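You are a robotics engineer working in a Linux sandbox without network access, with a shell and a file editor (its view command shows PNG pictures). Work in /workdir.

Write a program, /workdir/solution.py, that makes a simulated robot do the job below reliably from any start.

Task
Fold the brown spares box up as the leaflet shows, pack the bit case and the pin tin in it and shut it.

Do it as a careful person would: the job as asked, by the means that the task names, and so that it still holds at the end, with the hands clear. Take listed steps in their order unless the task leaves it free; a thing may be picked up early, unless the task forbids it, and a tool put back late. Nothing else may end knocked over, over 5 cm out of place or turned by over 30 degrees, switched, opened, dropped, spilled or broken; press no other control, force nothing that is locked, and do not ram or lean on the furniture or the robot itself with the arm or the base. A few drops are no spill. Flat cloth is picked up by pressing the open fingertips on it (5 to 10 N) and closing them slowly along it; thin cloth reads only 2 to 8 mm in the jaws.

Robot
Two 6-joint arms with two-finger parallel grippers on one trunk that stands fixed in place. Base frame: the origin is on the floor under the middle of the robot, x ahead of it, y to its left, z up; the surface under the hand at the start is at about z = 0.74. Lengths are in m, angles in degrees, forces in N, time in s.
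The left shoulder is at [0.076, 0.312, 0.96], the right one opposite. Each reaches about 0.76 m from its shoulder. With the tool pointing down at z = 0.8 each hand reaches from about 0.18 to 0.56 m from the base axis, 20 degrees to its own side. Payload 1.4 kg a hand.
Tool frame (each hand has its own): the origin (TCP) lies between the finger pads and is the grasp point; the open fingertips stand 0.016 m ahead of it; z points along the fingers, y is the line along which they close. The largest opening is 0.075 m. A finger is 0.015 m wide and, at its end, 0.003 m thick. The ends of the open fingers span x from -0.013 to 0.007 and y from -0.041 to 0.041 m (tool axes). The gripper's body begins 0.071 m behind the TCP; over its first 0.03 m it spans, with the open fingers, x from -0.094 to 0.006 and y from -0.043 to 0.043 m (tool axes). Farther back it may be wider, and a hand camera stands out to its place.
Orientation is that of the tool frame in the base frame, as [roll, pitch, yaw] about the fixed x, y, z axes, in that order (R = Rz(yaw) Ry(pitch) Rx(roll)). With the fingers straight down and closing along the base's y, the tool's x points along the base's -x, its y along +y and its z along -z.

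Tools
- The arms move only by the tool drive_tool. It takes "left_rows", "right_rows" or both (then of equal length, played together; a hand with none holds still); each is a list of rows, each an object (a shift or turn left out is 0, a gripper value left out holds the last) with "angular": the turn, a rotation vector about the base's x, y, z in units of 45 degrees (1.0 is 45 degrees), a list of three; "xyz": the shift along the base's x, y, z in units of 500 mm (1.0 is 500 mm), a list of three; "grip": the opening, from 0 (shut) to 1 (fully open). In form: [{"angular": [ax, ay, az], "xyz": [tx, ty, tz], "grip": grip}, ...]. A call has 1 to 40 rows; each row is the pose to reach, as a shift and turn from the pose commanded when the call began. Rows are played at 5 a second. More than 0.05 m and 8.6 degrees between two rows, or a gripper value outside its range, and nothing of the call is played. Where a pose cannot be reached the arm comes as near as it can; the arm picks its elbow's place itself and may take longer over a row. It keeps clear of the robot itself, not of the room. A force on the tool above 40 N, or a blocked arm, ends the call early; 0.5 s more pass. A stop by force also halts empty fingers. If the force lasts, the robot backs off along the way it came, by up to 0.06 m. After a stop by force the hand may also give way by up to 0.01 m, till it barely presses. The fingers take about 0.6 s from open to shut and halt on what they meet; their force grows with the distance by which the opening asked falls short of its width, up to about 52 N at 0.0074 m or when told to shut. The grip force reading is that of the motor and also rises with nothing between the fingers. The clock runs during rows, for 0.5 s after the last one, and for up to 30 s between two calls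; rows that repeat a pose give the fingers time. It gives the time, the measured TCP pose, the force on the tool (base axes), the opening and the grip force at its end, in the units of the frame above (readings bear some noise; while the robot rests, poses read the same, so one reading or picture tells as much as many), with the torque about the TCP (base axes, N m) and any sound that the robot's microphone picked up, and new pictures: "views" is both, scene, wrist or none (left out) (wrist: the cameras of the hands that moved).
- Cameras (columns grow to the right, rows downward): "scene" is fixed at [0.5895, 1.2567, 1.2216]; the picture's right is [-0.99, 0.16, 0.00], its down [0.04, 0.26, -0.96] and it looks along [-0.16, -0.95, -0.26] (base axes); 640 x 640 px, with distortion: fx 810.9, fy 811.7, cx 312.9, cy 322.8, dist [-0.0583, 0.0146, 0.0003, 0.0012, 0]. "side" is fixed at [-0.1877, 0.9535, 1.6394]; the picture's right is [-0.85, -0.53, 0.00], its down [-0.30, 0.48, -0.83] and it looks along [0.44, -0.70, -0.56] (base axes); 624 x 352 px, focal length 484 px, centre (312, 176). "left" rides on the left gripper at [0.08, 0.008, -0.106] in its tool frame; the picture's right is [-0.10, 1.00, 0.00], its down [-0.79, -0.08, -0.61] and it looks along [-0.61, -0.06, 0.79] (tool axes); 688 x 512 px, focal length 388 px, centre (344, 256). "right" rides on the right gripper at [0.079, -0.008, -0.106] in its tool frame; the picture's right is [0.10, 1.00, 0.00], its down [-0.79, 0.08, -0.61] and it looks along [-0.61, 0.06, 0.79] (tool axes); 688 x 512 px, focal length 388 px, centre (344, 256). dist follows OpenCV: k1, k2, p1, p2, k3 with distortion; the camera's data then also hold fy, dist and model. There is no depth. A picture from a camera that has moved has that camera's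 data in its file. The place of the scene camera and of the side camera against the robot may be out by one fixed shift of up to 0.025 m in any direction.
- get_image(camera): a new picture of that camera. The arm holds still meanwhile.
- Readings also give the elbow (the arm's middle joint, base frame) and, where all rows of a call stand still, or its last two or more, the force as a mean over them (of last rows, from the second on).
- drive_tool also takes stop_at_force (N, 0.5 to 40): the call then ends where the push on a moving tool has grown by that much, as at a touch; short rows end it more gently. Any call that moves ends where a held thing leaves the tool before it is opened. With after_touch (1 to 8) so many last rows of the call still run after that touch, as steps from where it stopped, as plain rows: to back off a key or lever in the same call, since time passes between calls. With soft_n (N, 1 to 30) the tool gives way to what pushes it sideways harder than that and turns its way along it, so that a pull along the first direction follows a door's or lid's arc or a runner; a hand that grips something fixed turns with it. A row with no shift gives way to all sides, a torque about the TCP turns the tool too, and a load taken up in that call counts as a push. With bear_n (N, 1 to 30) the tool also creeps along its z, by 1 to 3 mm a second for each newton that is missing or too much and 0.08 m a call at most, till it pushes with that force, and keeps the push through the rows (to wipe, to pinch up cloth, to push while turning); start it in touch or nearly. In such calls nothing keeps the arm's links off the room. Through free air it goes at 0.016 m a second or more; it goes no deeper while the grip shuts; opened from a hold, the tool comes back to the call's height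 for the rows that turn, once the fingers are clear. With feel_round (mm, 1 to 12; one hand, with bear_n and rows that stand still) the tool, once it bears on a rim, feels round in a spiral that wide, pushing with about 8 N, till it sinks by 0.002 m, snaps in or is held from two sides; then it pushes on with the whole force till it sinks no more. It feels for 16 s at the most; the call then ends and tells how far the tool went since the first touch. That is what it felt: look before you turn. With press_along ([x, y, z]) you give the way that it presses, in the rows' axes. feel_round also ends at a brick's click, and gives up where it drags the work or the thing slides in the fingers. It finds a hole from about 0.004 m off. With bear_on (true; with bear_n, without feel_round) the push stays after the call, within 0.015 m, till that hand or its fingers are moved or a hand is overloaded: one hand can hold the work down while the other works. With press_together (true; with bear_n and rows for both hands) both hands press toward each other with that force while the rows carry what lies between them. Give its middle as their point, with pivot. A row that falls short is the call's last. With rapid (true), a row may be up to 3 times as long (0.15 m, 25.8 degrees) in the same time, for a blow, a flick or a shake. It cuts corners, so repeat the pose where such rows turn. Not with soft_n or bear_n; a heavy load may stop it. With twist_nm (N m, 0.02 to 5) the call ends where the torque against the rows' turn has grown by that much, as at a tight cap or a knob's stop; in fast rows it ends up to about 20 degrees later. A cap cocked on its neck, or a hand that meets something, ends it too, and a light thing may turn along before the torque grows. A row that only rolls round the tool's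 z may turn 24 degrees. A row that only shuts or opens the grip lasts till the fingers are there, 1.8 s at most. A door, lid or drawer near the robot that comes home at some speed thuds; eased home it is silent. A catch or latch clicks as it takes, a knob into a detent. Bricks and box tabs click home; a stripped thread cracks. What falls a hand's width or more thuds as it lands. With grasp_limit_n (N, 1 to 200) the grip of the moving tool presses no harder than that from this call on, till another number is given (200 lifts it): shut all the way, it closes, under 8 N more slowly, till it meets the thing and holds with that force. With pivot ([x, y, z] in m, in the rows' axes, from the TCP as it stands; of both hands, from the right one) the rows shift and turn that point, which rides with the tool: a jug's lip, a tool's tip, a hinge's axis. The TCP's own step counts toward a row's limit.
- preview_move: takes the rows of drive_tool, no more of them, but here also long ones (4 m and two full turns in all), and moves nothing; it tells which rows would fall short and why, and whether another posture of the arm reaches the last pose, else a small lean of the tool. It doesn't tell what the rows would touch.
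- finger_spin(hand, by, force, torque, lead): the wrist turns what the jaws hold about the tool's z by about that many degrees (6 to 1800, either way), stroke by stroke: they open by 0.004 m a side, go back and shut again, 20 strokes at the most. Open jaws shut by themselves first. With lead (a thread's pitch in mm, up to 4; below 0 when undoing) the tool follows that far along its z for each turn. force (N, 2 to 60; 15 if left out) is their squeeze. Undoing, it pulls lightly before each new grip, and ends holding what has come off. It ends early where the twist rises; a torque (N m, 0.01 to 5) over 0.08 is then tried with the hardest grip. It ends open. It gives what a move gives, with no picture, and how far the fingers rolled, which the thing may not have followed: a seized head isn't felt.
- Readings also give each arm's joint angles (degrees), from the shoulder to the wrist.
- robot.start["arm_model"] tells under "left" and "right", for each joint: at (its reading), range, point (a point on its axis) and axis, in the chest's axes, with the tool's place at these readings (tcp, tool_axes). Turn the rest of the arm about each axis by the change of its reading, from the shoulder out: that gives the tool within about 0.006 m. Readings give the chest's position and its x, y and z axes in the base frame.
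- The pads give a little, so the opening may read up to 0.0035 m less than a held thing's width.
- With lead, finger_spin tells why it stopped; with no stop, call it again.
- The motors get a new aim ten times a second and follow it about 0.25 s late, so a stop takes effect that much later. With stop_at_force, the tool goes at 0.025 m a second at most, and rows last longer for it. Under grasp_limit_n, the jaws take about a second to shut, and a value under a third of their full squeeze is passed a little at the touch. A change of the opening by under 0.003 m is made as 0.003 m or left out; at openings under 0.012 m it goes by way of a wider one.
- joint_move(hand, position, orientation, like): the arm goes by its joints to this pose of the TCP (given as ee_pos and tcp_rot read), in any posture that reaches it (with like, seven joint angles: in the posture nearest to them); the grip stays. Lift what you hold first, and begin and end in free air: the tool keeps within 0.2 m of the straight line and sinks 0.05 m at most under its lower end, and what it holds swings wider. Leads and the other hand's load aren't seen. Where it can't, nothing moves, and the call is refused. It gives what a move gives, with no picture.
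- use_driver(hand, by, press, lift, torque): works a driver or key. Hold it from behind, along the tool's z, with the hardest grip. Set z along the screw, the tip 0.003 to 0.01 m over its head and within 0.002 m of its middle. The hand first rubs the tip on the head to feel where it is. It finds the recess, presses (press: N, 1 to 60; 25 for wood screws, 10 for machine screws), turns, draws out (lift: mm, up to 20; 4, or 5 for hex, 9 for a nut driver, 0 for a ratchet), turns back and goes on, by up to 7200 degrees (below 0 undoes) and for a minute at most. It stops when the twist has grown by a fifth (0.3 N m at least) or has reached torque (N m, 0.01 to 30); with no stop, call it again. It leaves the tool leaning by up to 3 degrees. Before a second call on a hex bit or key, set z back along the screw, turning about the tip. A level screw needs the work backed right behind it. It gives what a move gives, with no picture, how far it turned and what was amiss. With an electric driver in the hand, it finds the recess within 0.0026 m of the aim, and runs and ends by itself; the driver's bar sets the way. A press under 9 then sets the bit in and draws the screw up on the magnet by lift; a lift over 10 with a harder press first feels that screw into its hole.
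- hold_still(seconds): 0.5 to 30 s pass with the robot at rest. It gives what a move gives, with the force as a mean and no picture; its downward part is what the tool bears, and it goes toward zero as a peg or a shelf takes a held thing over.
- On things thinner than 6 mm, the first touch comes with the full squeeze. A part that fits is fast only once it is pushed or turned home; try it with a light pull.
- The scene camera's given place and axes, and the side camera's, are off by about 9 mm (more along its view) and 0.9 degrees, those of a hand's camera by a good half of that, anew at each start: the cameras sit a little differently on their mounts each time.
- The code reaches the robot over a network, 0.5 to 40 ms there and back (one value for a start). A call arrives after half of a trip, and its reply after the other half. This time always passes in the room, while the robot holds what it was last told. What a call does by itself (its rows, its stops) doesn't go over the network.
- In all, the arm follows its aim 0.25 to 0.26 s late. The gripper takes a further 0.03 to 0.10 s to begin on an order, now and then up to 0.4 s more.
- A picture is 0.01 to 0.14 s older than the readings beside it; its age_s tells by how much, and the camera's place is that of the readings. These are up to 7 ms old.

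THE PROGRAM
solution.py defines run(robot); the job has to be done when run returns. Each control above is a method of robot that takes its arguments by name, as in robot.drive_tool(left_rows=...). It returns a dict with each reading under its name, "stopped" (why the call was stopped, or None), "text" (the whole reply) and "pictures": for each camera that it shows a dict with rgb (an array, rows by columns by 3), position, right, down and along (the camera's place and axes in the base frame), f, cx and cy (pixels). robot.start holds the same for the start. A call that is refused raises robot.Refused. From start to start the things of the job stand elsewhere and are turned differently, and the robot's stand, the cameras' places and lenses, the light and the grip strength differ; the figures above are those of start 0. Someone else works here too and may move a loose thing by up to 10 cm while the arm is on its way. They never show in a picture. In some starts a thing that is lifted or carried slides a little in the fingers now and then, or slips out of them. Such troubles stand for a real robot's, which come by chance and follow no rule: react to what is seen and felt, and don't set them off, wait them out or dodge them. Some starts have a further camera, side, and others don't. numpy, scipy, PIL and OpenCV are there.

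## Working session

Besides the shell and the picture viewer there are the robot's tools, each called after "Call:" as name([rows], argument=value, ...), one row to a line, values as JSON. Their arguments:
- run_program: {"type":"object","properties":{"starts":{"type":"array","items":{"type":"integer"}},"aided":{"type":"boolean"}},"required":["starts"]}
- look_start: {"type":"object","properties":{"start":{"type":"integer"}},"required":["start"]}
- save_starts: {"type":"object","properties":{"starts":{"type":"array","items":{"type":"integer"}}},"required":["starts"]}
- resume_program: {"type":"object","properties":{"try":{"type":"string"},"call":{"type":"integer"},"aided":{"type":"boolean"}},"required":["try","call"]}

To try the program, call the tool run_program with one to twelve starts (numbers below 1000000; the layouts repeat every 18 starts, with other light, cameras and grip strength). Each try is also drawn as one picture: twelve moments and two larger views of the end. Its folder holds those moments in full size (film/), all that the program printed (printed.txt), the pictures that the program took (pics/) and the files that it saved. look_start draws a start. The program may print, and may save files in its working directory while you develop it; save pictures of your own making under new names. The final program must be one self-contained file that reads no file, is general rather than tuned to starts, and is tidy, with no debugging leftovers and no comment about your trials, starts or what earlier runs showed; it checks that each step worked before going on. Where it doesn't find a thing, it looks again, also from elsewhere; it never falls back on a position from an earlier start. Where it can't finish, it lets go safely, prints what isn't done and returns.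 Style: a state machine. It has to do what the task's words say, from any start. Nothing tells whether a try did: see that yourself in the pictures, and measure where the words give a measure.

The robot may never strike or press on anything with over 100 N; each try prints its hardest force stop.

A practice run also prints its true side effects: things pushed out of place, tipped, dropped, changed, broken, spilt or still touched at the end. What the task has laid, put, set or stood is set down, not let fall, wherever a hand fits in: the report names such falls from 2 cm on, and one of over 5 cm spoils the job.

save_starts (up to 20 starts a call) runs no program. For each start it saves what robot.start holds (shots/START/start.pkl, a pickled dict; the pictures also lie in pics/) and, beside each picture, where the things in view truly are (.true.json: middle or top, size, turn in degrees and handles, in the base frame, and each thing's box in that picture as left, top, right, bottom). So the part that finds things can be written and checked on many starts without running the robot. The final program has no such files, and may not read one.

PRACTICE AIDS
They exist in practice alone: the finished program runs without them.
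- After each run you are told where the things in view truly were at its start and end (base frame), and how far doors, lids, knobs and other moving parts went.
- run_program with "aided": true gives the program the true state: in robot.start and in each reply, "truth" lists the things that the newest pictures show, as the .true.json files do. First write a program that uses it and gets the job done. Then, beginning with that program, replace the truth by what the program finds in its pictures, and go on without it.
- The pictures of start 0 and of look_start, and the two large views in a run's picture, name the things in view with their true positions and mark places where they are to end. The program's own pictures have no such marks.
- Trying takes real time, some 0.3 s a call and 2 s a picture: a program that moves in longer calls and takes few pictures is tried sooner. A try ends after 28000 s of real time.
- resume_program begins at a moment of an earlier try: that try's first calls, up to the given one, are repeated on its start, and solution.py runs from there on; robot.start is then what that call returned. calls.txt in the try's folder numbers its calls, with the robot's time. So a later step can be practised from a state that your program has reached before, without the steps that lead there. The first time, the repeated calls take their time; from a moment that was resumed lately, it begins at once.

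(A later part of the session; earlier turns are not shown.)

```bash
cd /workdir; cat src/1_math.py src/2_arm.py src/3_box.py
```

```text
"""Fold the spares box, pack the bit case and the pin tin in it and shut it.

The hand cameras are calibrated on the flat blank and then follow a hinged model
of the box. The job is a state machine: every state has a test on what was last
seen and felt, and the first state whose test fails is the one to run.
"""
import re
from collections import Counter
from contextlib import suppress
from dataclasses import dataclass, field, replace
from functools import partial
from itertools import islice, permutations, product
from typing import Callable

import cv2
import numpy as np
from scipy.ndimage import map_coordinates
from scipy.spatial import cKDTree
from scipy.spatial.transform import Rotation

MM = 1e-3
TABLE = 0.74
SIDES = {"left": 1, "right": -1}
OTHER = {"left": "right", "right": "left"}
X, Y, Z = np.eye(3)
DOWN = np.diag([-1.0, 1.0, -1.0])


class Trouble(Exception):
    """A step did not go as planned."""


class Shortfall(Trouble):
    """A hand has not got as far as it was sent."""


# ---------------------------------------------------------------- geometry

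def unit(v):
    v = np.asarray(v, float)
    return v / np.linalg.norm(v)


def sin(degrees):
    return np.sin(np.radians(degrees))


def cos(degrees):
    return np.cos(np.radians(degrees))


def bearing(v):
    return np.degrees(np.arctan2(v[1], v[0]))


def wrap(degrees):
    return (degrees + 180) % 360 - 180


def expm(v):
    """Rotation matrix of a rotation vector."""
    return cv2.Rodrigues(np.array(v, float))[0]


def logm(r):
    return Rotation.from_matrix(r).as_rotvec()


def turn(axis, degrees):
    return expm(unit(axis) * np.radians(degrees))


def squared(m):
    u, _, v = np.linalg.svd(m)
    return u @ v


def pose(r=None, p=(0, 0, 0)):
    t = np.eye(4)
    if r is not None:
        t[:3, :3] = r
    t[:3, 3] = p
    return t


def inv(t):
    return pose(t[:3, :3].T, -t[:3, :3].T @ t[:3, 3])


def apply(t, points):
    return np.asarray(points, float) @ t[:3, :3].T + t[:3, 3]


def twist(x):
    return pose(expm(x[3:6]), x[:3])


def about(point, axis, degrees):
    """The motion that turns space about a line."""
    r = turn(axis, degrees)
    return pose(r, point - r @ point)


def blend(a, b, s):
    r = expm(s * logm(b[:3, :3] @ a[:3, :3].T)) @ a[:3, :3]
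    return pose(r, a[:3, 3] + s * (b[:3, 3] - a[:3, 3]))


def gap(a, b):
    """Distance (m) and angle (degrees) between two poses."""
    return (np.linalg.norm(a[:3, 3] - b[:3, 3]),
            np.degrees(np.linalg.norm(logm(a[:3, :3] @ b[:3, :3].T))))


def robust_fit(residuals, spread):
    """The parameters, expected within `spread` of zero, that make the residuals least; outliers count less."""
    x = np.zeros(len(spread))
    for step in range(6):
        misses = residuals(x)
        if step < 2:
            rates = np.array([(residuals(x + nudge) - misses) / 1e-5 for nudge in np.eye(len(x)) * 1e-5])
        weighted = rates / (1 + (step >= 2) * (misses / 3) ** 2)
        x = x - np.linalg.solve(weighted @ rates.T + np.diag(spread ** -2), weighted @ misses + x / spread ** 2)
    return x


def on_table(x, y, yaw=0.0):
    return pose(turn(Z, yaw), (x, y, TABLE))


def yaw_of(t):
    return bearing(t[:2, 0])


def hand(heading, lean=0.0, toward=None):
    """Tool orientation: fingers down, the camera looking along `heading`, then
    leant so that the tips point `lean` degrees to the bearing `toward`."""
    axis = np.cross(turn(Z, heading if toward is None else toward) @ X, Z)
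    return turn(axis, lean) @ turn(Z, heading) @ DOWN


# ---------------------------------------------------------------- arms

JOINTS, ELBOW = [0, 1, 3, 4, 5, 6], 2
JOINT_STIFFNESS = np.array([80.0, 80.0, 80.0, 10.0, 10.0, 10.0])  # N m / rad
JOINT_PLAY = 0.004                     # rad by which friction makes a joint trail
JOINT_SAG = np.array([0.0, 0.024, 0.03, 0.11, 0.13, 0.1])         # rad for each m of the hand's lever
HAND_WEIGHT = (-0.02, 0.0, -0.113)     # where the hand's weight acts, tool frame
WIDE = 75.0                            # the largest opening, mm
FULL_GRIP = 200                        # lifts the limit on the grip's force
TIP = np.array([-0.002, 0.0, 0.016])   # between the fingertips, tool frame
PLATFORM = (0.19, 0.855)               # the robot's deck lies behind this x and below this z


@dataclass(frozen=True)
class Way:
    """A waypoint: the true tool pose, the opening (mm), and the force (base axes)
    that the tool is to exert at `point` (tool frame)."""
    pose: np.ndarray
    opening: float = 0.0
    push: np.ndarray = field(default_factory=lambda: np.zeros(3))
    point: np.ndarray = field(default_factory=TIP.copy)

    def moved(self, motion):
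        return replace(self, pose=motion @ self.pose)

    def up(self, mm):
        return self.moved(pose(p=Z * mm * MM))

    def back(self, mm):
        return replace(self, pose=self.pose @ pose(p=-Z * mm * MM))

    def opened(self, mm):
        return replace(self, opening=mm)

    def pressing(self, newtons):
        return replace(self, push=-Z * newtons)

    def toward(self, other, s):
        return Way(blend(self.pose, other.pose, s), self.opening + s * (other.opening - self.opening),
                   self.push + s * (other.push - self.push), self.point + s * (other.point - self.point))

    def hull(self):
        """Points on the gripper's body, wrist, camera and fingers, base frame."""
        points = list(product(np.linspace(-94, 6, 7), np.linspace(-43, 43, 6), (-71, -101)))
        points += [(32 * cos(a), 32 * sin(a), z) for a in range(0, 360, 45) for z in (-120, -150, -180, -210)]
        points += product((65, 95), (-15, 15), (-121, -91))
        for back in np.linspace(0, 87, 8):
            thick = 3 + min(0.38 * back, 25)
            points += [(x, e * (self.opening / 2 + y), 16 - back) for e in (1, -1) for y in (0, thick)
                       for x in np.linspace(-8 - min(0.7 * back, 45), 5, 3)]
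        return apply(self.pose, np.array(points) * MM)


def touch(frame, spot, rot, opening=0.0, push=(0, 0, 0), at=(0, 0, 0)):
    """The waypoint that brings the point `at` (mm from between the fingertips, tool axes)
    to `spot` (mm). Spot, orientation and push are given in `frame`."""
    point = TIP + np.array(at) * MM
    return Way(frame @ pose(rot, np.array(spot) * MM - rot @ point), opening, frame[:3, :3] @ push, point)


def camera_pose(picture):
    axes = np.array([picture["right"], picture["down"], picture["along"]]).T
    return pose(squared(axes), picture["position"])


class Arm:
    """One arm: its kinematics, its calibration and what it was last told.
    `read` poses are those of the motors, `true` poses are calibrated."""

    def __init__(self, start, side):
        self.side, self.sign, self.casts = side, SIDES[side], []
        model, chest = start["arm_model"][side], np.array(start["chest position"])
        self.q0 = np.radians(np.array(model["at"])[JOINTS])
        self.limits = np.radians(np.array(model["range"])[JOINTS])
        self.points = np.array(model["point"])[JOINTS] + chest
        self.axes = np.array([unit(a) for a in np.array(model["axis"])[JOINTS]])
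        self.tool0 = pose(squared(np.array(model["tool_axes"]).T), model["tcp"] + chest)
        self.calibrate(np.zeros(18))
        self.take(start)
        self.mount = inv(self.read) @ camera_pose(start["pictures"][side])
        self.settle()

    def calibrate(self, errors):
        """Adopt the errors of the camera's mount, of the joints' zeros and of the arm's foot, six each."""
        self.mount_error, self.offsets = twist(errors[:6]), errors[6:12]
        self.foot_error = pose(p=self.points[0]) @ twist(errors[12:]) @ pose(p=-self.points[0])

    def take(self, reply):
        key = self.side + "_"
        rot = Rotation.from_euler("xyz", reply[key + "tcp_rot"], degrees=True)
        self.read = pose(rot.as_matrix(), reply[key + "ee_pos"])
        self.joints = list(reply[key + "joint angles"])
        self.q = np.radians(np.array(self.joints)[JOINTS])
        self.opening, self.squeeze = reply[key + "grip_width"] / MM, reply[key + "gripper_force"]

    def settle(self):
        """Take the measured pose as the commanded one."""
        self.command, self.way, self.adrift = self.read, Way(self.tool, self.opening), False
        self.aim, self.lead = self.reach(self.way, self.q)[0], np.zeros(6)

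    def chain(self, q):
        """Tool pose, joint axes and joint points for joint angles q."""
        r, p, axes, points = np.eye(3), np.zeros(3), [], []
        for axis, point, angle in zip(self.axes, self.points, q - self.q0):
            axes.append(r @ axis)
            points.append(r @ point + p)
            step = expm(axis * angle)
            p = p + r @ (point - step @ point)
            r = r @ step
        return pose(r, p) @ self.tool0, np.array(axes), np.array(points)

    def fk(self, q):
        return self.chain(q)[0]

    def ik(self, target, q=None):
        """Joint angles for a pose and their margin to the limits (degrees; < 0: out of reach)."""
        if q is None:
            q = [-self.sign * np.radians(self.facing(target[:3, 3])), 0.6, 1.0, 1.0, 1.57, 0.0]
        q, weight = np.array(q, float), np.array([1, 1, 1, 0.2, 0.2, 0.2])
        for _ in range(25):
            t, axes, points = self.chain(q)
            error = np.r_[target[:3, 3] - t[:3, 3], logm(target[:3, :3] @ t[:3, :3].T)]
            if np.abs(error).max() < 2e-5:
                q[5] = np.radians(wrap(np.degrees(q[5])))
                read = q - self.offsets
                return q, np.degrees(min((read - self.limits[:, 0]).min(), (self.limits[:, 1] - read).min()))
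            jac = np.vstack([np.cross(axes, t[:3, 3] - points).T, axes.T]) * weight[:, None]
            step = np.linalg.solve(jac.T @ jac + 1e-6 * np.eye(6), jac.T @ (error * weight))
            q += step * min(1, 0.5 / np.abs(step).max())
        return q, -90.0

    def reach(self, way, q=None):
        """The true joint angles for a waypoint, and their margin."""
        return self.ik(inv(self.foot_error) @ way.pose, q)

    def torques(self, q, point, force):
        """The joint torques of a force (base axes) at a point of the tool."""
        t, axes, points = self.chain(q)
        return (np.cross(apply(t, point) - points, force) * axes).sum(1)

    def misreading(self, q):
        """By how much the true joint angles exceed the motors' readings."""
        return self.offsets + JOINT_SAG * self.torques(q, HAND_WEIGHT, -Z)

    def truly(self, q):
        """The true tool pose at the joint readings q."""
        return self.foot_error @ self.fk(q + self.misreading(q))

    def facing(self, point):
        """The bearing of a point from the arm's foot."""
        return bearing(point[:2] - self.points[0, :2])

    def read_joints(self, read):
        return self.ik(read, self.q)[0]

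    @property
    def tool(self):
        return self.truly(self.read_joints(self.read))

    def eye(self, q):
        """The true camera pose at the joint readings q."""
        return self.truly(q) @ self.mount @ self.mount_error

    def commands(self, ways):
        """The poses to command along these waypoints: the soft joints are led by
        their play and wound up by the torque that the push takes."""
        poses, aim, lead = [], self.aim, self.lead
        for way in ways:
            q, margin = self.reach(way, aim)
            if margin < -5:
                raise Trouble(f"the {self.side} hand cannot reach")
            lead, aim = np.clip(lead + 2 * (q - aim), -JOINT_PLAY, JOINT_PLAY), q
            wind_up = self.torques(q, way.point, way.push) / JOINT_STIFFNESS
            poses.append((self.fk(q - self.misreading(q - self.offsets) + lead + wind_up), way, aim, lead))
        return poses

    def row(self, command, opening):
        return {"xyz": list((command[:3, 3] - self.command[:3, 3]) / 0.5),
                "angular": list(np.degrees(logm(command[:3, :3] @ self.command[:3, :3].T)) / 45),
                "grip": float(np.clip(opening / WIDE, 0, 1))}


class Rig:
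    """Both arms, moved along waypoints."""

    def __init__(self, robot):
        self.robot, self.clicks = robot, 0
        self.arms = {side: Arm(robot.start, side) for side in SIDES}

    def __getitem__(self, side):
        return self.arms[side]

    def rows(self, paths, speed, spin):
        """Waypoints at 5 a second; hands pass their n-th waypoints together."""
        now, rows = {side: self[side].way for side in paths}, {side: [] for side in paths}
        for i in range(max(map(len, paths.values()))):
            then, seconds = {side: path[min(i, len(path) - 1)] for side, path in paths.items()}, 0.2
            for a, b in zip(now.values(), then.values()):
                distance, angle = gap(a.pose, b.pose)
                seconds = max(seconds, distance / speed, angle / spin, abs(a.opening - b.opening) / 125,
                              np.linalg.norm(a.push - b.push) / 12.5)
            count = int(np.ceil(seconds * 5 - 1e-6))
            for side in paths:
                rows[side] += [now[side].toward(then[side], (j + 1) / count) for j in range(count)]
            now = then
        return rows

    def play(self, paths, speed=0.1, spin=35, hold=0.2, carrying=False, **options):
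        """Move along the paths (side -> waypoints) and rest for `hold` seconds."""
        todo = self.rows(paths, speed, spin)
        todo = {side: self[side].commands(ways + ways[-1:] * round(hold * 5)) for side, ways in todo.items()}
        while count := min(40, *map(len, todo.values())):
            rows = {side + "_rows": [self[side].row(step[0], step[1].opening) for step in steps[:count]]
                    for side, steps in todo.items()}
            reply = self.call(self.robot.drive_tool, **rows, **options)
            lost = not carrying and re.search(r"row (\d+).*held thing left", reply["stopped"] or "")
            if reply["stopped"] and not lost:
                raise Trouble(reply["stopped"])
            self.note_shortfall(reply["text"])
            if lost:
                row = min(count, int(lost.group(1)))
                return self.go_on({side: [step[1] for step in steps[row - 1:]] for side, steps in todo.items()})
            for side, steps in todo.items():
                arm = self[side]
                arm.command, arm.way, arm.aim, arm.lead = steps[count - 1]
                del steps[:count]

    def go_on(self, paths):
        """Card also leaves the jaws by design. The stop that follows leaves both hands slack,
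        so they take up their pushes again and finish the move; its caller reads the opening."""
        paths = {side: paths.get(side, [arm.way]) for side, arm in self.arms.items()}
        for side, arm in self.arms.items():
            arm.settle()
            arm.way, arm.adrift = arm.way.opened(paths[side][0].opening), True
        self.play(paths, 0.2, hold=0)

    def note_shortfall(self, text):
        """Rows may fall a little short; the hand's command is then to be taken anew."""
        for side, report in re.findall(r"(left|right) hand out of reach(.*)", text):
            misses = np.array(re.findall(r"short by ([\d.]+) m and ([\d.]+)", report), float)
            if not len(misses) or (misses > (0.012, 10)).any():
                raise Shortfall(f"the {side} hand fell short")
            self[side].adrift = True

    def call(self, control, **arguments):
        try:
            reply = control(**arguments)
        except self.robot.Refused as refusal:
            raise Trouble(f"refused: {refusal}")
        for arm in self.arms.values():
            arm.take(reply)
        self.clicks += "click" in reply["text"]
        return reply

    def relax(self, *sides):
        """Command the hands to where they are, so that they don't push and their commands are known."""
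        for side in sides:
            arm = self[side]
            read, angles = arm.read, Rotation.from_matrix(arm.read[:3, :3]).as_euler("xyz", degrees=True)
            self.call(self.robot.joint_move, hand=side, position=list(read[:3, 3]), orientation=list(angles),
                      like=arm.joints)
            arm.settle()
            arm.command = read

    def reset(self, *sides):
        """Relax those of the hands whose commands are not known."""
        self.relax(*(side for side in sides if self[side].adrift))

    def view(self, side):
        arm, picture = self[side], self.robot.get_image(camera=side)["pictures"][side]
        return View(picture, arm, arm.read_joints(camera_pose(picture) @ inv(arm.mount)))


# ---------------------------------------------------------------- the box
# Box frame: u toward the lid, v to the left, z up from the table; mm on the flat blank.

CARD = 3.0
FOLD, WALL, SIDE_FOLD, LID_FOLD, WING_FOLD, FLAP_FOLD = 61.5, 43.0, 91.5, 104.5, 87.0, 218.0
EAR_FOLD, INNER_FOLD = 58.2, -111.3
ROLLED = {"front": 88, "top": 85, "inner": 95}   # the front's creases while its tabs hold, ...
SPRUNG = {"front": 52, "top": 46, "inner": 62}   # ... and once they have let go


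def mirrored(half):
    return half + [(u, -v) for u, v in half[::-1]]


def blank():
    """Panel name -> (parent, point on the crease, axis of the crease, outline); parents come first."""
    panels = {
        "base": (None, None, None, mirrored([(-FOLD, SIDE_FOLD), (FOLD, SIDE_FOLD)])),
        "front": ("base", (-FOLD, 0), Y, mirrored([(-104.6, 93.2), (-FOLD, 93.2)])),
        "top": ("front", (-104.6, 0), Y, mirrored([(INNER_FOLD, 89.0), (-104.6, 89.4)])),
        "inner": ("top", (INNER_FOLD, 0), Y, mirrored([(-152.4, 86.3), (INNER_FOLD, 89.0)])),
        "back": ("base", (FOLD, 0), -Y, mirrored([(FOLD, 91.8), (LID_FOLD, 91.8)])),
        "lid": ("back", (LID_FOLD, 0), -Y, mirrored([(LID_FOLD, 87.3), (FLAP_FOLD, 87.6)])),
        "flap": ("lid", (FLAP_FOLD, 0), -Y, mirrored([(FLAP_FOLD, 82.5), (253.1, 70.6)])),
    }
    for side, e in SIDES.items():
        for name, parent, (u0, v0), axis, outline in (
                (" tab", "inner", (-152.4, 0), Y, [(-152.4, 33), (-155.4, 35), (-155.4, 66), (-152.4, 68)]),
                (" side", "base", (0, SIDE_FOLD), e * X,
                 [(-EAR_FOLD, SIDE_FOLD), (-EAR_FOLD, 135), (EAR_FOLD, 135), (EAR_FOLD, SIDE_FOLD)]),
                (" front ear", side + " side", (-EAR_FOLD, 0), Y,
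                 [(-EAR_FOLD, 95.1), (-114, 95.1), (-114, 123), (-93.8, 133.1), (-EAR_FOLD, 133.1)]),
                (" back ear", side + " side", (EAR_FOLD, 0), -Y,
                 [(EAR_FOLD, 133), (89, 133), (108.9, 122.9), (108.9, 95), (EAR_FOLD, 95)]),
                (" wing", "lid", (0, WING_FOLD), e * X, [(110.6, 87), (112.6, 94.4), (118, 102.2), (129.4, 111.6),
                                                         (149.2, 122.3), (197.8, 122.3), (211.3, 87)])):
            panels[side + name] = (parent, (u0, e * v0), axis, [(u, e * v) for u, v in outline])
    return panels


def both_faces(points):
    return np.array([(u, v, z) for z in (0, CARD) for u, v in points]) * MM


def rim(outline, spacing=4.0):
    """Points along a panel's edges, on both its faces, and the edges' directions."""
    points, directions = [], []
    for a, b in zip(np.array(outline), np.roll(outline, -1, 0)):
        length = np.linalg.norm(b - a)
        for s in np.linspace(3, length - 3, int(length / spacing)) if length > 7 else ():
            points.append(a + (b - a) * s / length)
            directions.append(np.r_[(b - a) / length, 0])
    return both_faces(points), np.array(directions * 2)


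PANELS = blank()
CORNERS = {name: both_faces(panel[3]) for name, panel in PANELS.items()}
RIMS = {name: rim(panel[3]) for name, panel in PANELS.items()}


def lineage(name):
    """The creases between the base and a panel."""
    return [] if name == "base" else lineage(PANELS[name][0]) + [name]


def crease(name, angle):
    _, point, axis, _ = PANELS[name]
    return about(np.r_[point, CARD / 2] * MM, axis, angle)


@dataclass(frozen=True)
class Box:
    """Where the box stands and how far each crease is bent (degrees)."""
    pose: np.ndarray
    angles: dict = field(default_factory=lambda: dict.fromkeys(PANELS, 0.0))

    def __getitem__(self, name):
        return self.angles[name]

    def at(self, where):
        return replace(self, pose=where)

    def bent(self, angles):
        return replace(self, angles={**self.angles, **angles})

    def local(self, name, angles=None):
        """The motion that takes a panel from the flat blank to its place, in the box frame."""
        angles, motion = {**self.angles, **(angles or {})}, np.eye(4)
        for link in lineage(name):
            motion = motion @ crease(link, angles[link])
        return motion

    def on(self, name, point, angles=None):
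        """Where a point of the blank (mm) lies in the box frame, and its panel's inward normal."""
        motion = self.local(name, angles)
        return apply(motion, np.array(point) * MM) / MM, motion[:3, 2]

    def frames(self):
        frames = {"base": self.pose}
        for name, (parent, *_) in PANELS.items():
            if parent:
                frames[name] = frames[parent] @ crease(name, self[name]) if self[name] else frames[parent]
        return frames

    def solids(self):
        return [apply(frame, CORNERS[name]) for name, frame in self.frames().items()]

    def edges(self):
        """Points on all edges, the edges' directions and the names of their panels."""
        frames = self.frames()
        return (np.vstack([apply(frames[name], RIMS[name][0]) for name in PANELS]),
                np.vstack([RIMS[name][1] @ frames[name][:3, :3].T for name in PANELS]),
                np.concatenate([[name] * len(RIMS[name][0]) for name in PANELS]))


def spring(angle, length=186.0):
    """The torque (N m) that bends a fresh crease of this length (mm) so far."""
    return 0.0046 * length / 186 * (min(angle, 15) + 0.35 * max(0, angle - 15))
```

```bash
cd /workdir; cat src/4_see.py src/5_base.py
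```

```text
# ---------------------------------------------------------------- seeing

COARSE = 4                          # pixels to a cell of the coarse search
CELL = 0.004                        # the table map's cell (m), ...
MAP_FROM, MAP_SHAPE = np.array([0.05, -0.6]), (210, 300)   # ... its first cell and its size
TABLE_HUE = np.array([-0.13, -0.17])                       # log(red / green) and log(blue / green) in white light
ITEMS = {"bit case": (74.0, 46.0, 18.0), "pin tin": (62.0, 42.0, 18.0)}


class View:
    """A hand camera's picture, sorted by colour, with the joint readings it was taken at.
    The camera's colour cast is taken from how it shows the green table."""

    def __init__(self, picture, arm, q):
        self.arm, self.q, self.eye = arm, q, arm.eye(q)
        self.f, self.centre = picture["f"], np.array([picture["cx"], picture["cy"]])
        red, green, blue = cv2.split(cv2.GaussianBlur(picture["rgb"].astype(np.float32), (0, 0), 0.9) + 4)
        warm, cool, lit = np.log(red / green), np.log(blue / green), np.maximum(red, np.maximum(green, blue))
        greenish = (warm < 0.02) & (cool > -0.6) & (warm + cool < -0.16) & (lit > 50)
        if greenish.mean() > 0.05:
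            arm.casts.append([np.median(warm[greenish]), np.median(cool[greenish])] - TABLE_HUE)
        cast = np.median(arm.casts, 0) if arm.casts else (0, 0)
        warm, cool = warm - cast[0], cool - cast[1]
        self.warmth = green * np.expm1(warm)
        self.table = (warm < -0.04) & (cool > -0.55) & (cool < 0.08) & (lit > 35)
        self.card = (warm > 0.115) & (cool > -0.12 - 2.1 * warm) & (cool < -0.12 - 0.6 * warm) & (lit > 55)
        self.colour = {"bit case": (cool > 0.16) & (warm < -0.08) & (lit > 40),
                       "pin tin": (cool < -0.95) & (cool < -3.2 * warm) & (warm > 0.03) & (lit > 60)}
        self.glare = ~self.table & (lit > np.median(lit[greenish] if greenish.any() else lit)) | (lit > 240)
        self.votes = cv2.resize(self.card.astype(np.float32) - self.table, None, fx=1 / COARSE, fy=1 / COARSE,
                                interpolation=cv2.INTER_AREA)
        self.votes *= self.table_behind()

    def table_behind(self):
        """The coarse cells that have the table's map for a background; the room beyond it may look like card."""
        pixels = (np.indices(self.votes.shape)[::-1].reshape(2, -1).T + 0.5) * COARSE
        cells = (self.unproject(pixels, 0)[:, :2] - MAP_FROM) / CELL
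        return ((cells > 0) & (cells < MAP_SHAPE)).all(1).reshape(self.votes.shape)

    def project(self, points):
        seen = apply(inv(self.eye), points)
        return seen[..., :2] / np.maximum(seen[..., 2:], 0.02) * self.f + self.centre

    def silhouette(self, solids, scale):
        mask = np.zeros([round(n * scale) for n in self.table.shape], np.uint8)
        pixels = np.round(((self.project(np.vstack(solids)) + 0.5) * scale - 0.5) * 16).astype(np.int32)
        for corners in np.split(pixels, np.cumsum([len(solid) for solid in solids])[:-1]):
            cv2.fillConvexPoly(mask, cv2.convexHull(corners), 1, shift=4)
        return mask

    def sample(self, image, pixels, scale=1):
        at = (pixels + 0.5) * scale - 0.5
        return map_coordinates(image.astype(np.float32), [at[..., 1], at[..., 0]], order=1)

    def mapped(self, mask, height=0.0):
        """A mask of the picture as a map of the level plane so high above the table."""
        cells = MAP_FROM + np.moveaxis(np.indices(MAP_SHAPE), 0, -1) * CELL
        return self.sample(mask, self.project(np.dstack([cells, np.full(MAP_SHAPE, TABLE + height)]))) > 0.5

    def unproject(self, pixels, height):
        rays = np.c_[(pixels - self.centre) / self.f, np.ones(len(pixels))] @ self.eye[:3, :3].T
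        return self.eye[:3, 3] + rays * (TABLE + height - self.eye[2, 3]) / np.minimum(rays[:, 2:], -0.05)


def match(box, views, creases=(), step=16.0):
    """Shift the box and bend the given creases until its silhouette covers the most card
    and the least table. Gives the box and its score."""
    expected = box

    def score(trial):
        solids = trial.solids()
        covered = sum(view.votes[view.silhouette(solids, 1 / COARSE) > 0].sum() for view in views)
        return covered - sum(min(abs(trial[name] - expected[name]), 30) for name in creases)

    best = score(box)
    while step > 1.5:
        middle = np.vstack(box.solids()).mean(0)
        trials = []
        for s in (step, -step):
            trials += [box.at(pose(p=axis * s * MM) @ box.pose) for axis in (X, Y)]
            trials += [box.at(about(middle, Z, s / 2) @ box.pose)]
            trials += [box.bent({name: np.clip(box[name] + k * s, 0, 105)}) for name in creases for k in (1, 4)]
        scores = [score(trial) for trial in trials]
        if max(scores) > best:
            box, best = trials[np.argmax(scores)], max(scores)
        else:
            step /= 2
    return box, best


def outline_errors(view, box, reach):
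    """Seek the border between card and table within `reach` pixels of the box's outline.
    Gives the edge points, their panels, their normals in the picture and the borders' distances."""
    points, directions, names = box.edges()
    pixels = view.project(points)
    along = view.project(points + directions * MM) - pixels
    normals = along[:, ::-1] * (1, -1) / (np.linalg.norm(along, axis=1, keepdims=True) + 1e-9)
    mask = view.silhouette(box.solids(), 2)
    outward = view.sample(mask, pixels - 1.2 * normals, 2) - view.sample(mask, pixels + 1.2 * normals, 2)
    keep = (np.abs(outward) > 0.7) & (pixels > 4).all(1) & (pixels < np.array(view.table.shape[::-1]) - 5).all(1)
    normals = normals * np.sign(outward)[:, None]
    points, names, pixels, normals = points[keep], names[keep], pixels[keep], normals[keep]

    steps = np.arange(-reach - 1.5, reach + 1.6, 0.5)
    profile = view.sample(view.warmth, pixels[:, None] + steps[:, None] * normals[:, None])
    drop, steps = profile[:, :-4] - profile[:, 4:], steps[2:-2]
    i = np.clip((drop * np.exp(-0.5 * (steps / reach) ** 2)).argmax(1), 1, len(steps) - 2)
    before, peak, after = (drop[np.arange(len(i)), i + k] for k in (-1, 0, 1))
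    errors = steps[i] + 0.25 * np.clip((before - after) / np.minimum(before - 2 * peak + after, -1e-6), -2, 2)
    found = pixels + errors[:, None] * normals
    good = ((peak > 9) & (view.sample(view.table, found + 3 * normals) > 0.5)
            & (view.sample(view.card, found - 3 * normals) + view.sample(view.card, found - 6 * normals) > 0.5))
    return points[good], names[good], normals[good], errors[good]


def refine(box, views, creases=(), free=(0, 1, 5), reaches=(10, 6, 4, 3)):
    """Fit the box's pose (the `free` ones of three shifts and three turns) and the given creases
    to the borders seen. Gives the box, the number of borders and the share of them that it meets."""
    expected, errors = box, np.zeros(0)
    stiffness = np.r_[np.array([1 / 0.02] * 3 + [1 / 0.1] * 3)[list(free)], [1 / 0.02] * len(creases)] ** 2
    for reach in reaches:
        frames, origin, rates, errors = box.frames(), box.pose[:3, 3], [], []
        for view in views:
            points, names, normals, error = outline_errors(view, box, reach)
            seen = apply(inv(view.eye), points)
            slope = np.c_[normals, -(normals * seen[:, :2]).sum(1) / seen[:, 2]] * view.f / seen[:, 2:]
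            slope = slope @ view.eye[:3, :3].T
            columns = [np.c_[slope, np.cross(points - origin, slope)][:, free]]
            for name in creases:
                _, point, axis, _ = PANELS[name]
                lever = points - apply(frames[name], np.r_[point, CARD / 2] * MM)
                moves = np.isin(names, [panel for panel in PANELS if name in lineage(panel)])
                columns.append((moves * (np.cross(lever, slope) @ frames[name][:3, :3] @ axis))[:, None])
            rates.append(np.hstack(columns))
            errors.append(error)
        rates, errors = np.vstack(rates), np.concatenate(errors)
        if len(errors) < 30:
            return box, len(errors), 0.0
        pull = np.r_[np.zeros(len(free)), [np.radians(expected[name] - box[name]) for name in creases]]
        change = np.zeros(len(pull))
        for _ in range(6):
            weights = 1 / (1 + ((errors - rates @ change) / (reach / 3)) ** 2)
            change = np.linalg.solve(rates.T * weights @ rates + np.diag(stiffness),
                                     rates.T @ (weights * errors) + stiffness * pull)
        errors = errors - rates @ change
        motion = np.zeros(6)
        motion[list(free)] = change[:len(free)]
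        box = box.at(pose(expm(motion[3:]) @ box.pose[:3, :3], origin + motion[:3]))
        box = box.bent({name: box[name] + np.degrees(d) for name, d in zip(creases, change[len(free):])})
    return box, len(errors), np.mean(np.abs(errors) < 2.5)


def fitted(guesses, views, creases):
    """The best of the guesses, matched and refined."""
    placed = [match(guess, views)[0] for guess in guesses]
    box = max((match(guess, views, creases) for guess in guesses + placed), key=lambda found: found[1])[0]
    return refine(box, views, creases)


def search(box, views):
    """The box's pose with nothing known of where it stands, or None if there is no card in sight."""
    seen = [(view.mapped(view.card), view.mapped(view.table)) for view in views]
    cells = sum(card.astype(int) - table for card, table in seen) > 0
    cells[round((0.68 - MAP_FROM[0]) / CELL):] = False
    cells = cv2.morphologyEx(cells.astype(np.uint8), cv2.MORPH_OPEN, np.ones((9, 9), np.uint8))
    count, _, stats, middles = cv2.connectedComponentsWithStats(cells)
    if count < 2:
        return None
    middle = MAP_FROM + middles[1 + stats[1:, cv2.CC_STAT_AREA].argmax()][::-1] * CELL
    offset = pose(p=-np.vstack(box.at(np.eye(4)).solids()).mean(0) * (1, 1, 0))
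    return max((match(box.at(on_table(*middle, yaw) @ offset), views, step=32) for yaw in range(0, 360, 45)),
               key=lambda found: found[1])[0]


def patches(colour, glare):
    """The outlines (pixels) of a colour's patches, each without and with the glare that adjoins it."""
    for mask in (colour, colour | glare):
        mask = cv2.morphologyEx(mask.astype(np.uint8), cv2.MORPH_OPEN, np.ones((2, 2), np.uint8))
        labels = cv2.connectedComponents(cv2.dilate(mask, np.ones((9, 9), np.uint8)))[1] * mask
        for label in 1 + np.flatnonzero(np.bincount(labels[colour])[1:] >= 150):
            yield cv2.convexHull(np.argwhere(labels == label)[:, ::-1].astype(np.float32))[:, 0]


def find_item(name, view):
    """The pose of an item lying on the table (x along its length) and how far its
    outline is from the item's size (mm), or None."""
    length, width, height = ITEMS[name]
    found = []
    for pixels in patches(view.colour[name], view.glare):
        top, waist = ((view.unproject(pixels, h * MM)[:, :2] / MM).astype(np.float32) for h in (height, height / 2))
        area, overlap = cv2.intersectConvexConvex(top, waist)
        if area > 0.3 * length * width:
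            middle, size, yaw = cv2.minAreaRect(overlap)
            misfit = abs(max(size) - length) + abs(min(size) - width)
            found.append((on_table(*np.array(middle) * MM, yaw + 90 * (size[0] < size[1])), misfit))
    return min(found, key=lambda item: item[1], default=None)


def item_solid(name, where):
    length, width, height = ITEMS[name]
    return apply(where, np.array(list(product((-length / 2, length / 2), (-width / 2, width / 2), (0, height)))) * MM)


def footprint(solids):
    """The table map's cells under the solids."""
    cells = np.zeros(MAP_SHAPE, np.uint8)
    for solid in solids:
        corners = np.round((solid[:, 1::-1] - MAP_FROM[::-1]) / CELL).astype(np.int32)
        cv2.fillConvexPoly(cells, cv2.convexHull(corners), 1)
    return cells > 0


def distance_to(cells):
    """Each cell's distance to the given ones (m); negative among them."""
    outside, inside = (cv2.distanceTransform(mask.astype(np.uint8), cv2.DIST_L2, 5) for mask in (~cells, cells))
    return np.clip(outside - inside, -1e3, 1e3) * CELL


def look_up(table_map, points):
    return map_coordinates(table_map, ((points[:, :2] - MAP_FROM) / CELL).T, order=1, mode="nearest")


# ---------------------------------------------------------------- keeping track

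HEAD_ROOM = 1.01   # nothing on the table is higher than this
ARM_ERRORS = np.repeat((0.005, 0.007, 0.01, 0.035, 0.006, 0.005), 3)   # their usual sizes, as in Arm.calibrate


def parked(side):
    return Way(pose(hand(0, 28), (0.24, SIDES[side] * 0.32, 1.05)), WIDE)


def viewpoint(target, heading, out, height, roll=0.0):
    """The hand's waypoint for a picture of `target` from `out` short of it and `height` above it."""
    rot = hand(heading, bearing((height, out)) - 26) @ turn(Z, roll)
    eye = np.r_[target[:2], TABLE + height] - turn(Z, heading) @ X * out
    return Way(pose(rot, eye - rot @ (0.08, 0, -0.106)), WIDE)


def between(ways, spacing=0.025):
    """The waypoints with others put in between them."""
    dense = ways[:1]
    for a, b in zip(ways, ways[1:]):
        distance, angle = gap(a.pose, b.pose)
        count = int(max(distance / spacing, angle / 15)) + 1
        dense += [a.toward(b, (i + 1) / count) for i in range(count)]
    return dense


def apart(a, b):
    distance, angle = gap(a, b)
    return distance > 0.018 or angle > 8


class Bench:
    """The robot at its table: what it knows of the room, the box and the items, and how it finds out."""

    def __init__(self, robot):
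        self.rig, self.box, self.items = Rig(robot), None, {}
        self.play = self.rig.play
        x, y = MAP_FROM[:, None, None] + np.indices(MAP_SHAPE) * CELL
        self.room = distance_to((x > 0.65) | (x > 0.29) & (y < -0.19))
        self.calibrated, self.doubted, self.rng = False, None, np.random.default_rng(0)

    @property
    def latched(self):
        """Whether the front's tabs have been heard to click."""
        return self.rig.clicks > 0

    def obstacles(self, but=None):
        """Points on the box and on the items, except the one named."""
        points = [self.box.edges()[0]] if self.box else [np.zeros((1, 3))]
        for name, where in self.items.items():
            if name != but:
                grid = product(np.linspace(-0.5, 0.5, 8), np.linspace(-0.5, 0.5, 6), (0.5, 1))
                points.append(apply(where, np.array(list(grid)) * ITEMS[name] * MM))
        return cKDTree(np.vstack(points))

    def leeway(self, points):
        """How far the points keep from the deck and from the ground plan of what stands in the room (m)."""
        x, _, z = points.T
        return min(np.maximum(x - PLATFORM[0], z - PLATFORM[1]).min() + 0.008, z.min() - TABLE + 0.01,
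                   np.maximum(look_up(self.room, points), z - HEAD_ROOM).min())

    def fits(self, side, ways, avoid=None, leeway=0.008):
        """Whether the hand can follow these waypoints clear of the room and of the points to avoid."""
        q = None
        for way in between(ways):
            points = way.hull()
            if self.leeway(points) < leeway or avoid is not None and avoid.query(points)[0].min() < 0.007:
                return False
            q, margin = self.rig[side].reach(way, q)
            if margin < 3 or q[ELBOW] < np.radians(20):
                return False
        return True

    def risen(self, side, mm=0):
        """The hand's waypoint, free of any push, so much higher."""
        return self.rig[side].way.pressing(0).up(mm)

    def lift(self, *sides, by=70):
        self.play({side: [self.risen(side), self.risen(side, 10), self.risen(side, by)] for side in sides}, 0.12)

    def homeward(self, side, way, mm):
        return way.moved(pose(p=turn(Z, self.rig[side].facing(way.pose[:3, 3])) @ X * -mm * MM))

    def route(self, side, goal):
        """Waypoints to the goal through free air: straight if that is clear, else over the top."""
        def overhead(way):
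            foot, facing = self.rig[side].points[0, :2], self.rig[side].facing(way.pose[:3, 3])
            spot = foot + unit(way.pose[:2, 3] - foot) * min(np.linalg.norm(way.pose[:2, 3] - foot), 0.44)
            return Way(pose(hand(facing, 25), (*spot, 1.04)), way.opening)

        now, avoid = self.risen(side), self.obstacles()
        rise = max(0, min(TABLE + 0.15, goal.pose[2, 3]) - now.pose[2, 3]) / MM
        starts = (self.homeward(side, now.up(rise), mm) for mm in (0, 30, 60))
        start = next((way for way in starts if self.rig[side].reach(way)[1] > 0), now)
        leeway = min(0.012, self.leeway(start.hull()), self.leeway(goal.hull())) - 0.004
        for via in ([], [overhead(goal)], [overhead(start)]):
            if self.fits(side, between([start, *via, goal])[1:-1], avoid, leeway):
                return [start, *via, goal]
        return [start, overhead(start), overhead(goal), goal]

    def travel(self, ways):
        self.rig.reset(*ways)
        self.play({side: self.route(side, way) for side, way in ways.items()}, 0.2, hold=0.4)
        if any(gap(self.rig[side].tool, way.pose)[0] > 0.025 for side, way in ways.items()):
            raise Shortfall("a hand has not arrived")

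    def confirm(self, side):
        """See from where this hand is that the box has not been moved.
        A doubt that a proper look has settled is not raised again at once."""
        settled = self.doubted is not None and not apart(self.doubted, self.box.pose)
        moved = not settled and apart(match(self.box, [self.rig.view(side)], step=32)[0].pose, self.box.pose)
        self.doubted = self.box.pose if moved else None
        if moved:
            raise Trouble("the box is not where it was")

    def approach(self, ways):
        """Travel to waypoints over the box, and have the first hand look at it from there."""
        self.travel(ways)
        self.confirm(next(iter(ways)))

    def haul(self, tracks, newtons):
        """Press fingertips on a thing and take it along their tracks. The soft arms trail, so they are led on."""
        paths = {side: [track[0], track[0].pressing(newtons)] for side, track in tracks.items()}
        for side, track in tracks.items():
            for a, b in zip(track, track[1:]):
                push = newtons * (0.55 * unit(b.pose[:3, 3] - a.pose[:3, 3]) - Z)
                paths[side] += [replace(a.toward(b, s), push=push) for s in (0.2, 1)]
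        self.play({side: [track[0].up(12)] for side, track in tracks.items()}, 0.15)
        self.play(paths, 0.06)
        for _ in range(3):
            lags = {side: (path[-1].pose - self.rig[side].tool)[:3, 3] * (1, 1, 0) for side, path in paths.items()}
            if max(map(np.linalg.norm, lags.values())) < 0.003:
                break
            self.play({side: [replace(self.rig[side].way, push=self.rig[side].way.push + np.clip(250 * lag, -2, 2))]
                       for side, lag in lags.items()})
        self.play({side: [path[-1].pressing(newtons), path[-1].pressing(0), path[-1].pressing(0).up(15)]
                   for side, path in paths.items()}, 0.06)

    def park(self, *sides):
        self.travel({side: parked(side) for side in sides})

    def survey(self):
        """Pictures of the whole table."""
        views = []
        for x, y in ((0.27, 0.30), (0.30, 0.13)):
            self.travel({side: Way(pose(hand(0, 8), (x, e * y, 1.04)), WIDE) for side, e in SIDES.items()})
            views += [self.rig.view(side) for side in SIDES]
        return views

    def posture(self, side, box, roll):
        """A waypoint, drawn at random, from which the hand sees the blank with its wrist rolled about so far."""
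        arm, rng = self.rig[side], self.rng
        for _ in range(120):
            target = apply(box.pose, (rng.uniform(-0.02, 0.08), 0, 0))
            rot = (turn(Z, arm.facing(target)) @ turn(Y, -rng.uniform(0, 32)) @ turn(X, rng.uniform(-25, 25))
                   @ turn(Z, arm.sign * roll * rng.uniform(0.8, 1)) @ DOWN)
            eye = target - rot @ (-0.38, 0, 0.92) * rng.uniform(0.21, 0.31)
            way = Way(pose(rot, eye - rot @ (0.08, 0, -0.106)), WIDE)
            x, y, z = way.pose[:3, 3]
            if z > TABLE + 0.07 and arm.sign * y > -0.12 and x > 0.22 and self.fits(side, [way, arm.way]):
                return way

    def blank_views(self, side, box):
        """Pictures of the flat blank from postures that between them move every joint,
        each with the blank's pose as it sees it."""
        sights = []
        for roll in (0, -40, -75, -100, -20, 35, 70, 100, 30):
            if way := self.posture(side, box, roll):
                try:
                    self.play({side: [way]}, 0.2, hold=0.4)
                except Shortfall:
                    self.rig.relax(side)
                view = self.rig.view(side)
                found, borders, share = refine(match(box, [view])[0], [view], free=range(6),
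                                               reaches=(24, 14, 8, 5, 3, 3))
                if borders > 100 and share > 0.92:
                    sights.append((view, inv(view.eye) @ found.pose))
        return sights

    def calibrate(self):
        """Find the blank, and the errors of the arms that make all pictures of it agree."""
        box = search(Box(np.eye(4)), self.survey())
        if box is None:
            raise Trouble("no blank in sight")
        sights = []
        for side in ("right", "left"):
            self.park(OTHER[side])
            sights += self.blank_views(side, box)
        if min(sum(view.arm is self.rig[side] for view, _ in sights) for side in SIDES) < 5:
            raise Trouble("too few good pictures of the blank")

        def residuals(x):
            for arm, errors in zip(self.rig.arms.values(), x[3:].reshape(2, 18)):
                arm.calibrate(errors)
            self.box, misses = box.at(box.pose @ twist((x[0], x[1], 0, 0, 0, x[2]))), []
            for view, seen in sights:
                miss = seen @ inv(self.box.pose) @ view.arm.eye(view.q)
                turned = logm(miss[:3, :3])
                misses += [(miss[:3, 3] + np.cross(turned, (0, 0, 0.15))) / 0.0005, turned / np.radians(0.15)]
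            return np.concatenate(misses)

        for spare in (2, 1, 0):
            fit = robust_fit(residuals, np.r_[0.05, 0.05, 0.1, ARM_ERRORS, ARM_ERRORS])
            misfits = np.abs(residuals(fit)).reshape(-1, 6).mean(1)
            if not spare or misfits.max() < 3:
                break
            del sights[misfits.argmax()]
        agreed = misfits.mean() < 1.5
        residuals(fit * agreed)
        for arm in self.rig.arms.values():
            arm.way = replace(arm.way, pose=arm.truly(arm.read_joints(arm.command)))
        if not agreed:
            raise Trouble("the pictures of the blank disagree")
        for view, _ in sights:
            view.eye = view.arm.eye(view.q)
        self.map_room([view for view, _ in sights] + self.survey())
        self.calibrated = True

    def map_room(self, views):
        """Note the items, and take as free only what shows bare table, the blank or an item."""
        for name in ITEMS:
            self.note_item(name, views)
        loose = self.box.solids() + [item_solid(name, where) for name, where in self.items.items()]
        free = np.any([view.mapped(view.table) for view in views], 0) | (distance_to(footprint(loose)) < 0.012)
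        free[:round((0.28 - MAP_FROM[0]) / CELL)] = True
        self.room = distance_to(cv2.morphologyEx((~free).astype(np.uint8), cv2.MORPH_OPEN, np.ones((9, 9))) > 0)

    def note_item(self, name, views):
        """Note the item's pose from the picture that shows it best. Gives the misfit there (mm)."""
        found = [item for item in (find_item(name, view) for view in views) if item]
        where, misfit = min(found, key=lambda item: item[1], default=(None, np.inf))
        if misfit < 30:
            self.items[name] = where
        return misfit

    def lookouts(self, side):
        """The waypoints from which this hand can look at the box, the best first."""
        e, target = SIDES[side], apply(self.box.pose, (0.015, 0, 0))
        ways = (viewpoint(target + Y * e * aside, -e * heading, out, height) for heading, out, height, aside in
                ((78, 0.215, 0.27, 0), (55, 0.2, 0.3, 0.04), (95, 0.2, 0.31, 0.03), (30, 0.15, 0.31, 0.07)))
        return (way for way in ways if self.fits(side, [way]))

    def look(self, expected=None, sides=SIDES):
        """Find the box again, how its lid stands, and how far the creases are bent that were to come
        to the expected angles."""
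        raised_lid = {name: self.box[name] for name in ("back", "lid") if self.box["back"] > 20}
        expected, views = {**raised_lid, **(expected or {})}, []
        self.box = self.box.at(on_table(*self.box.pose[:2, 3], yaw_of(self.box.pose)))
        lookouts = {side: self.lookouts(side) for side in sides}
        for attempt in range(3):
            ways = {side: way for side in sides if (way := next(lookouts[side], None))}
            if ways:
                self.travel(ways)
                views += [self.rig.view(side) for side in ways]
            if attempt == 2 and len(sides) == 2:
                views += self.survey()
            guesses = [self.box.bent(expected), self.box] if expected else [self.box]
            if attempt:
                guesses += [found for guess in guesses if (found := search(guess, views))]
            box, borders, share = fitted(guesses, views, expected)
            if borders > 60 * len(sides) and share > 0.7:
                self.box = box
                self.check_front(views)
                for name in ITEMS:
                    self.glimpse(name, views)
                return views
        raise Trouble("the box is not to be seen")

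    def check_front(self, views):
        """Forget the tabs' clicks if the front is seen to have sprung open again."""
        if self.latched:
            upright, sprung = (match(self.box.bent(angles), views, step=4)[1] for angles in (ROLLED, SPRUNG))
            if sprung > upright + 200:
                self.box, self.rig.clicks = self.box.bent(SPRUNG), 0

    def glimpse(self, name, views):
        """Note the item's pose if one of the pictures shows all of it."""
        known = dict(self.items)
        if self.note_item(name, views) > 8:
            self.items = known
```

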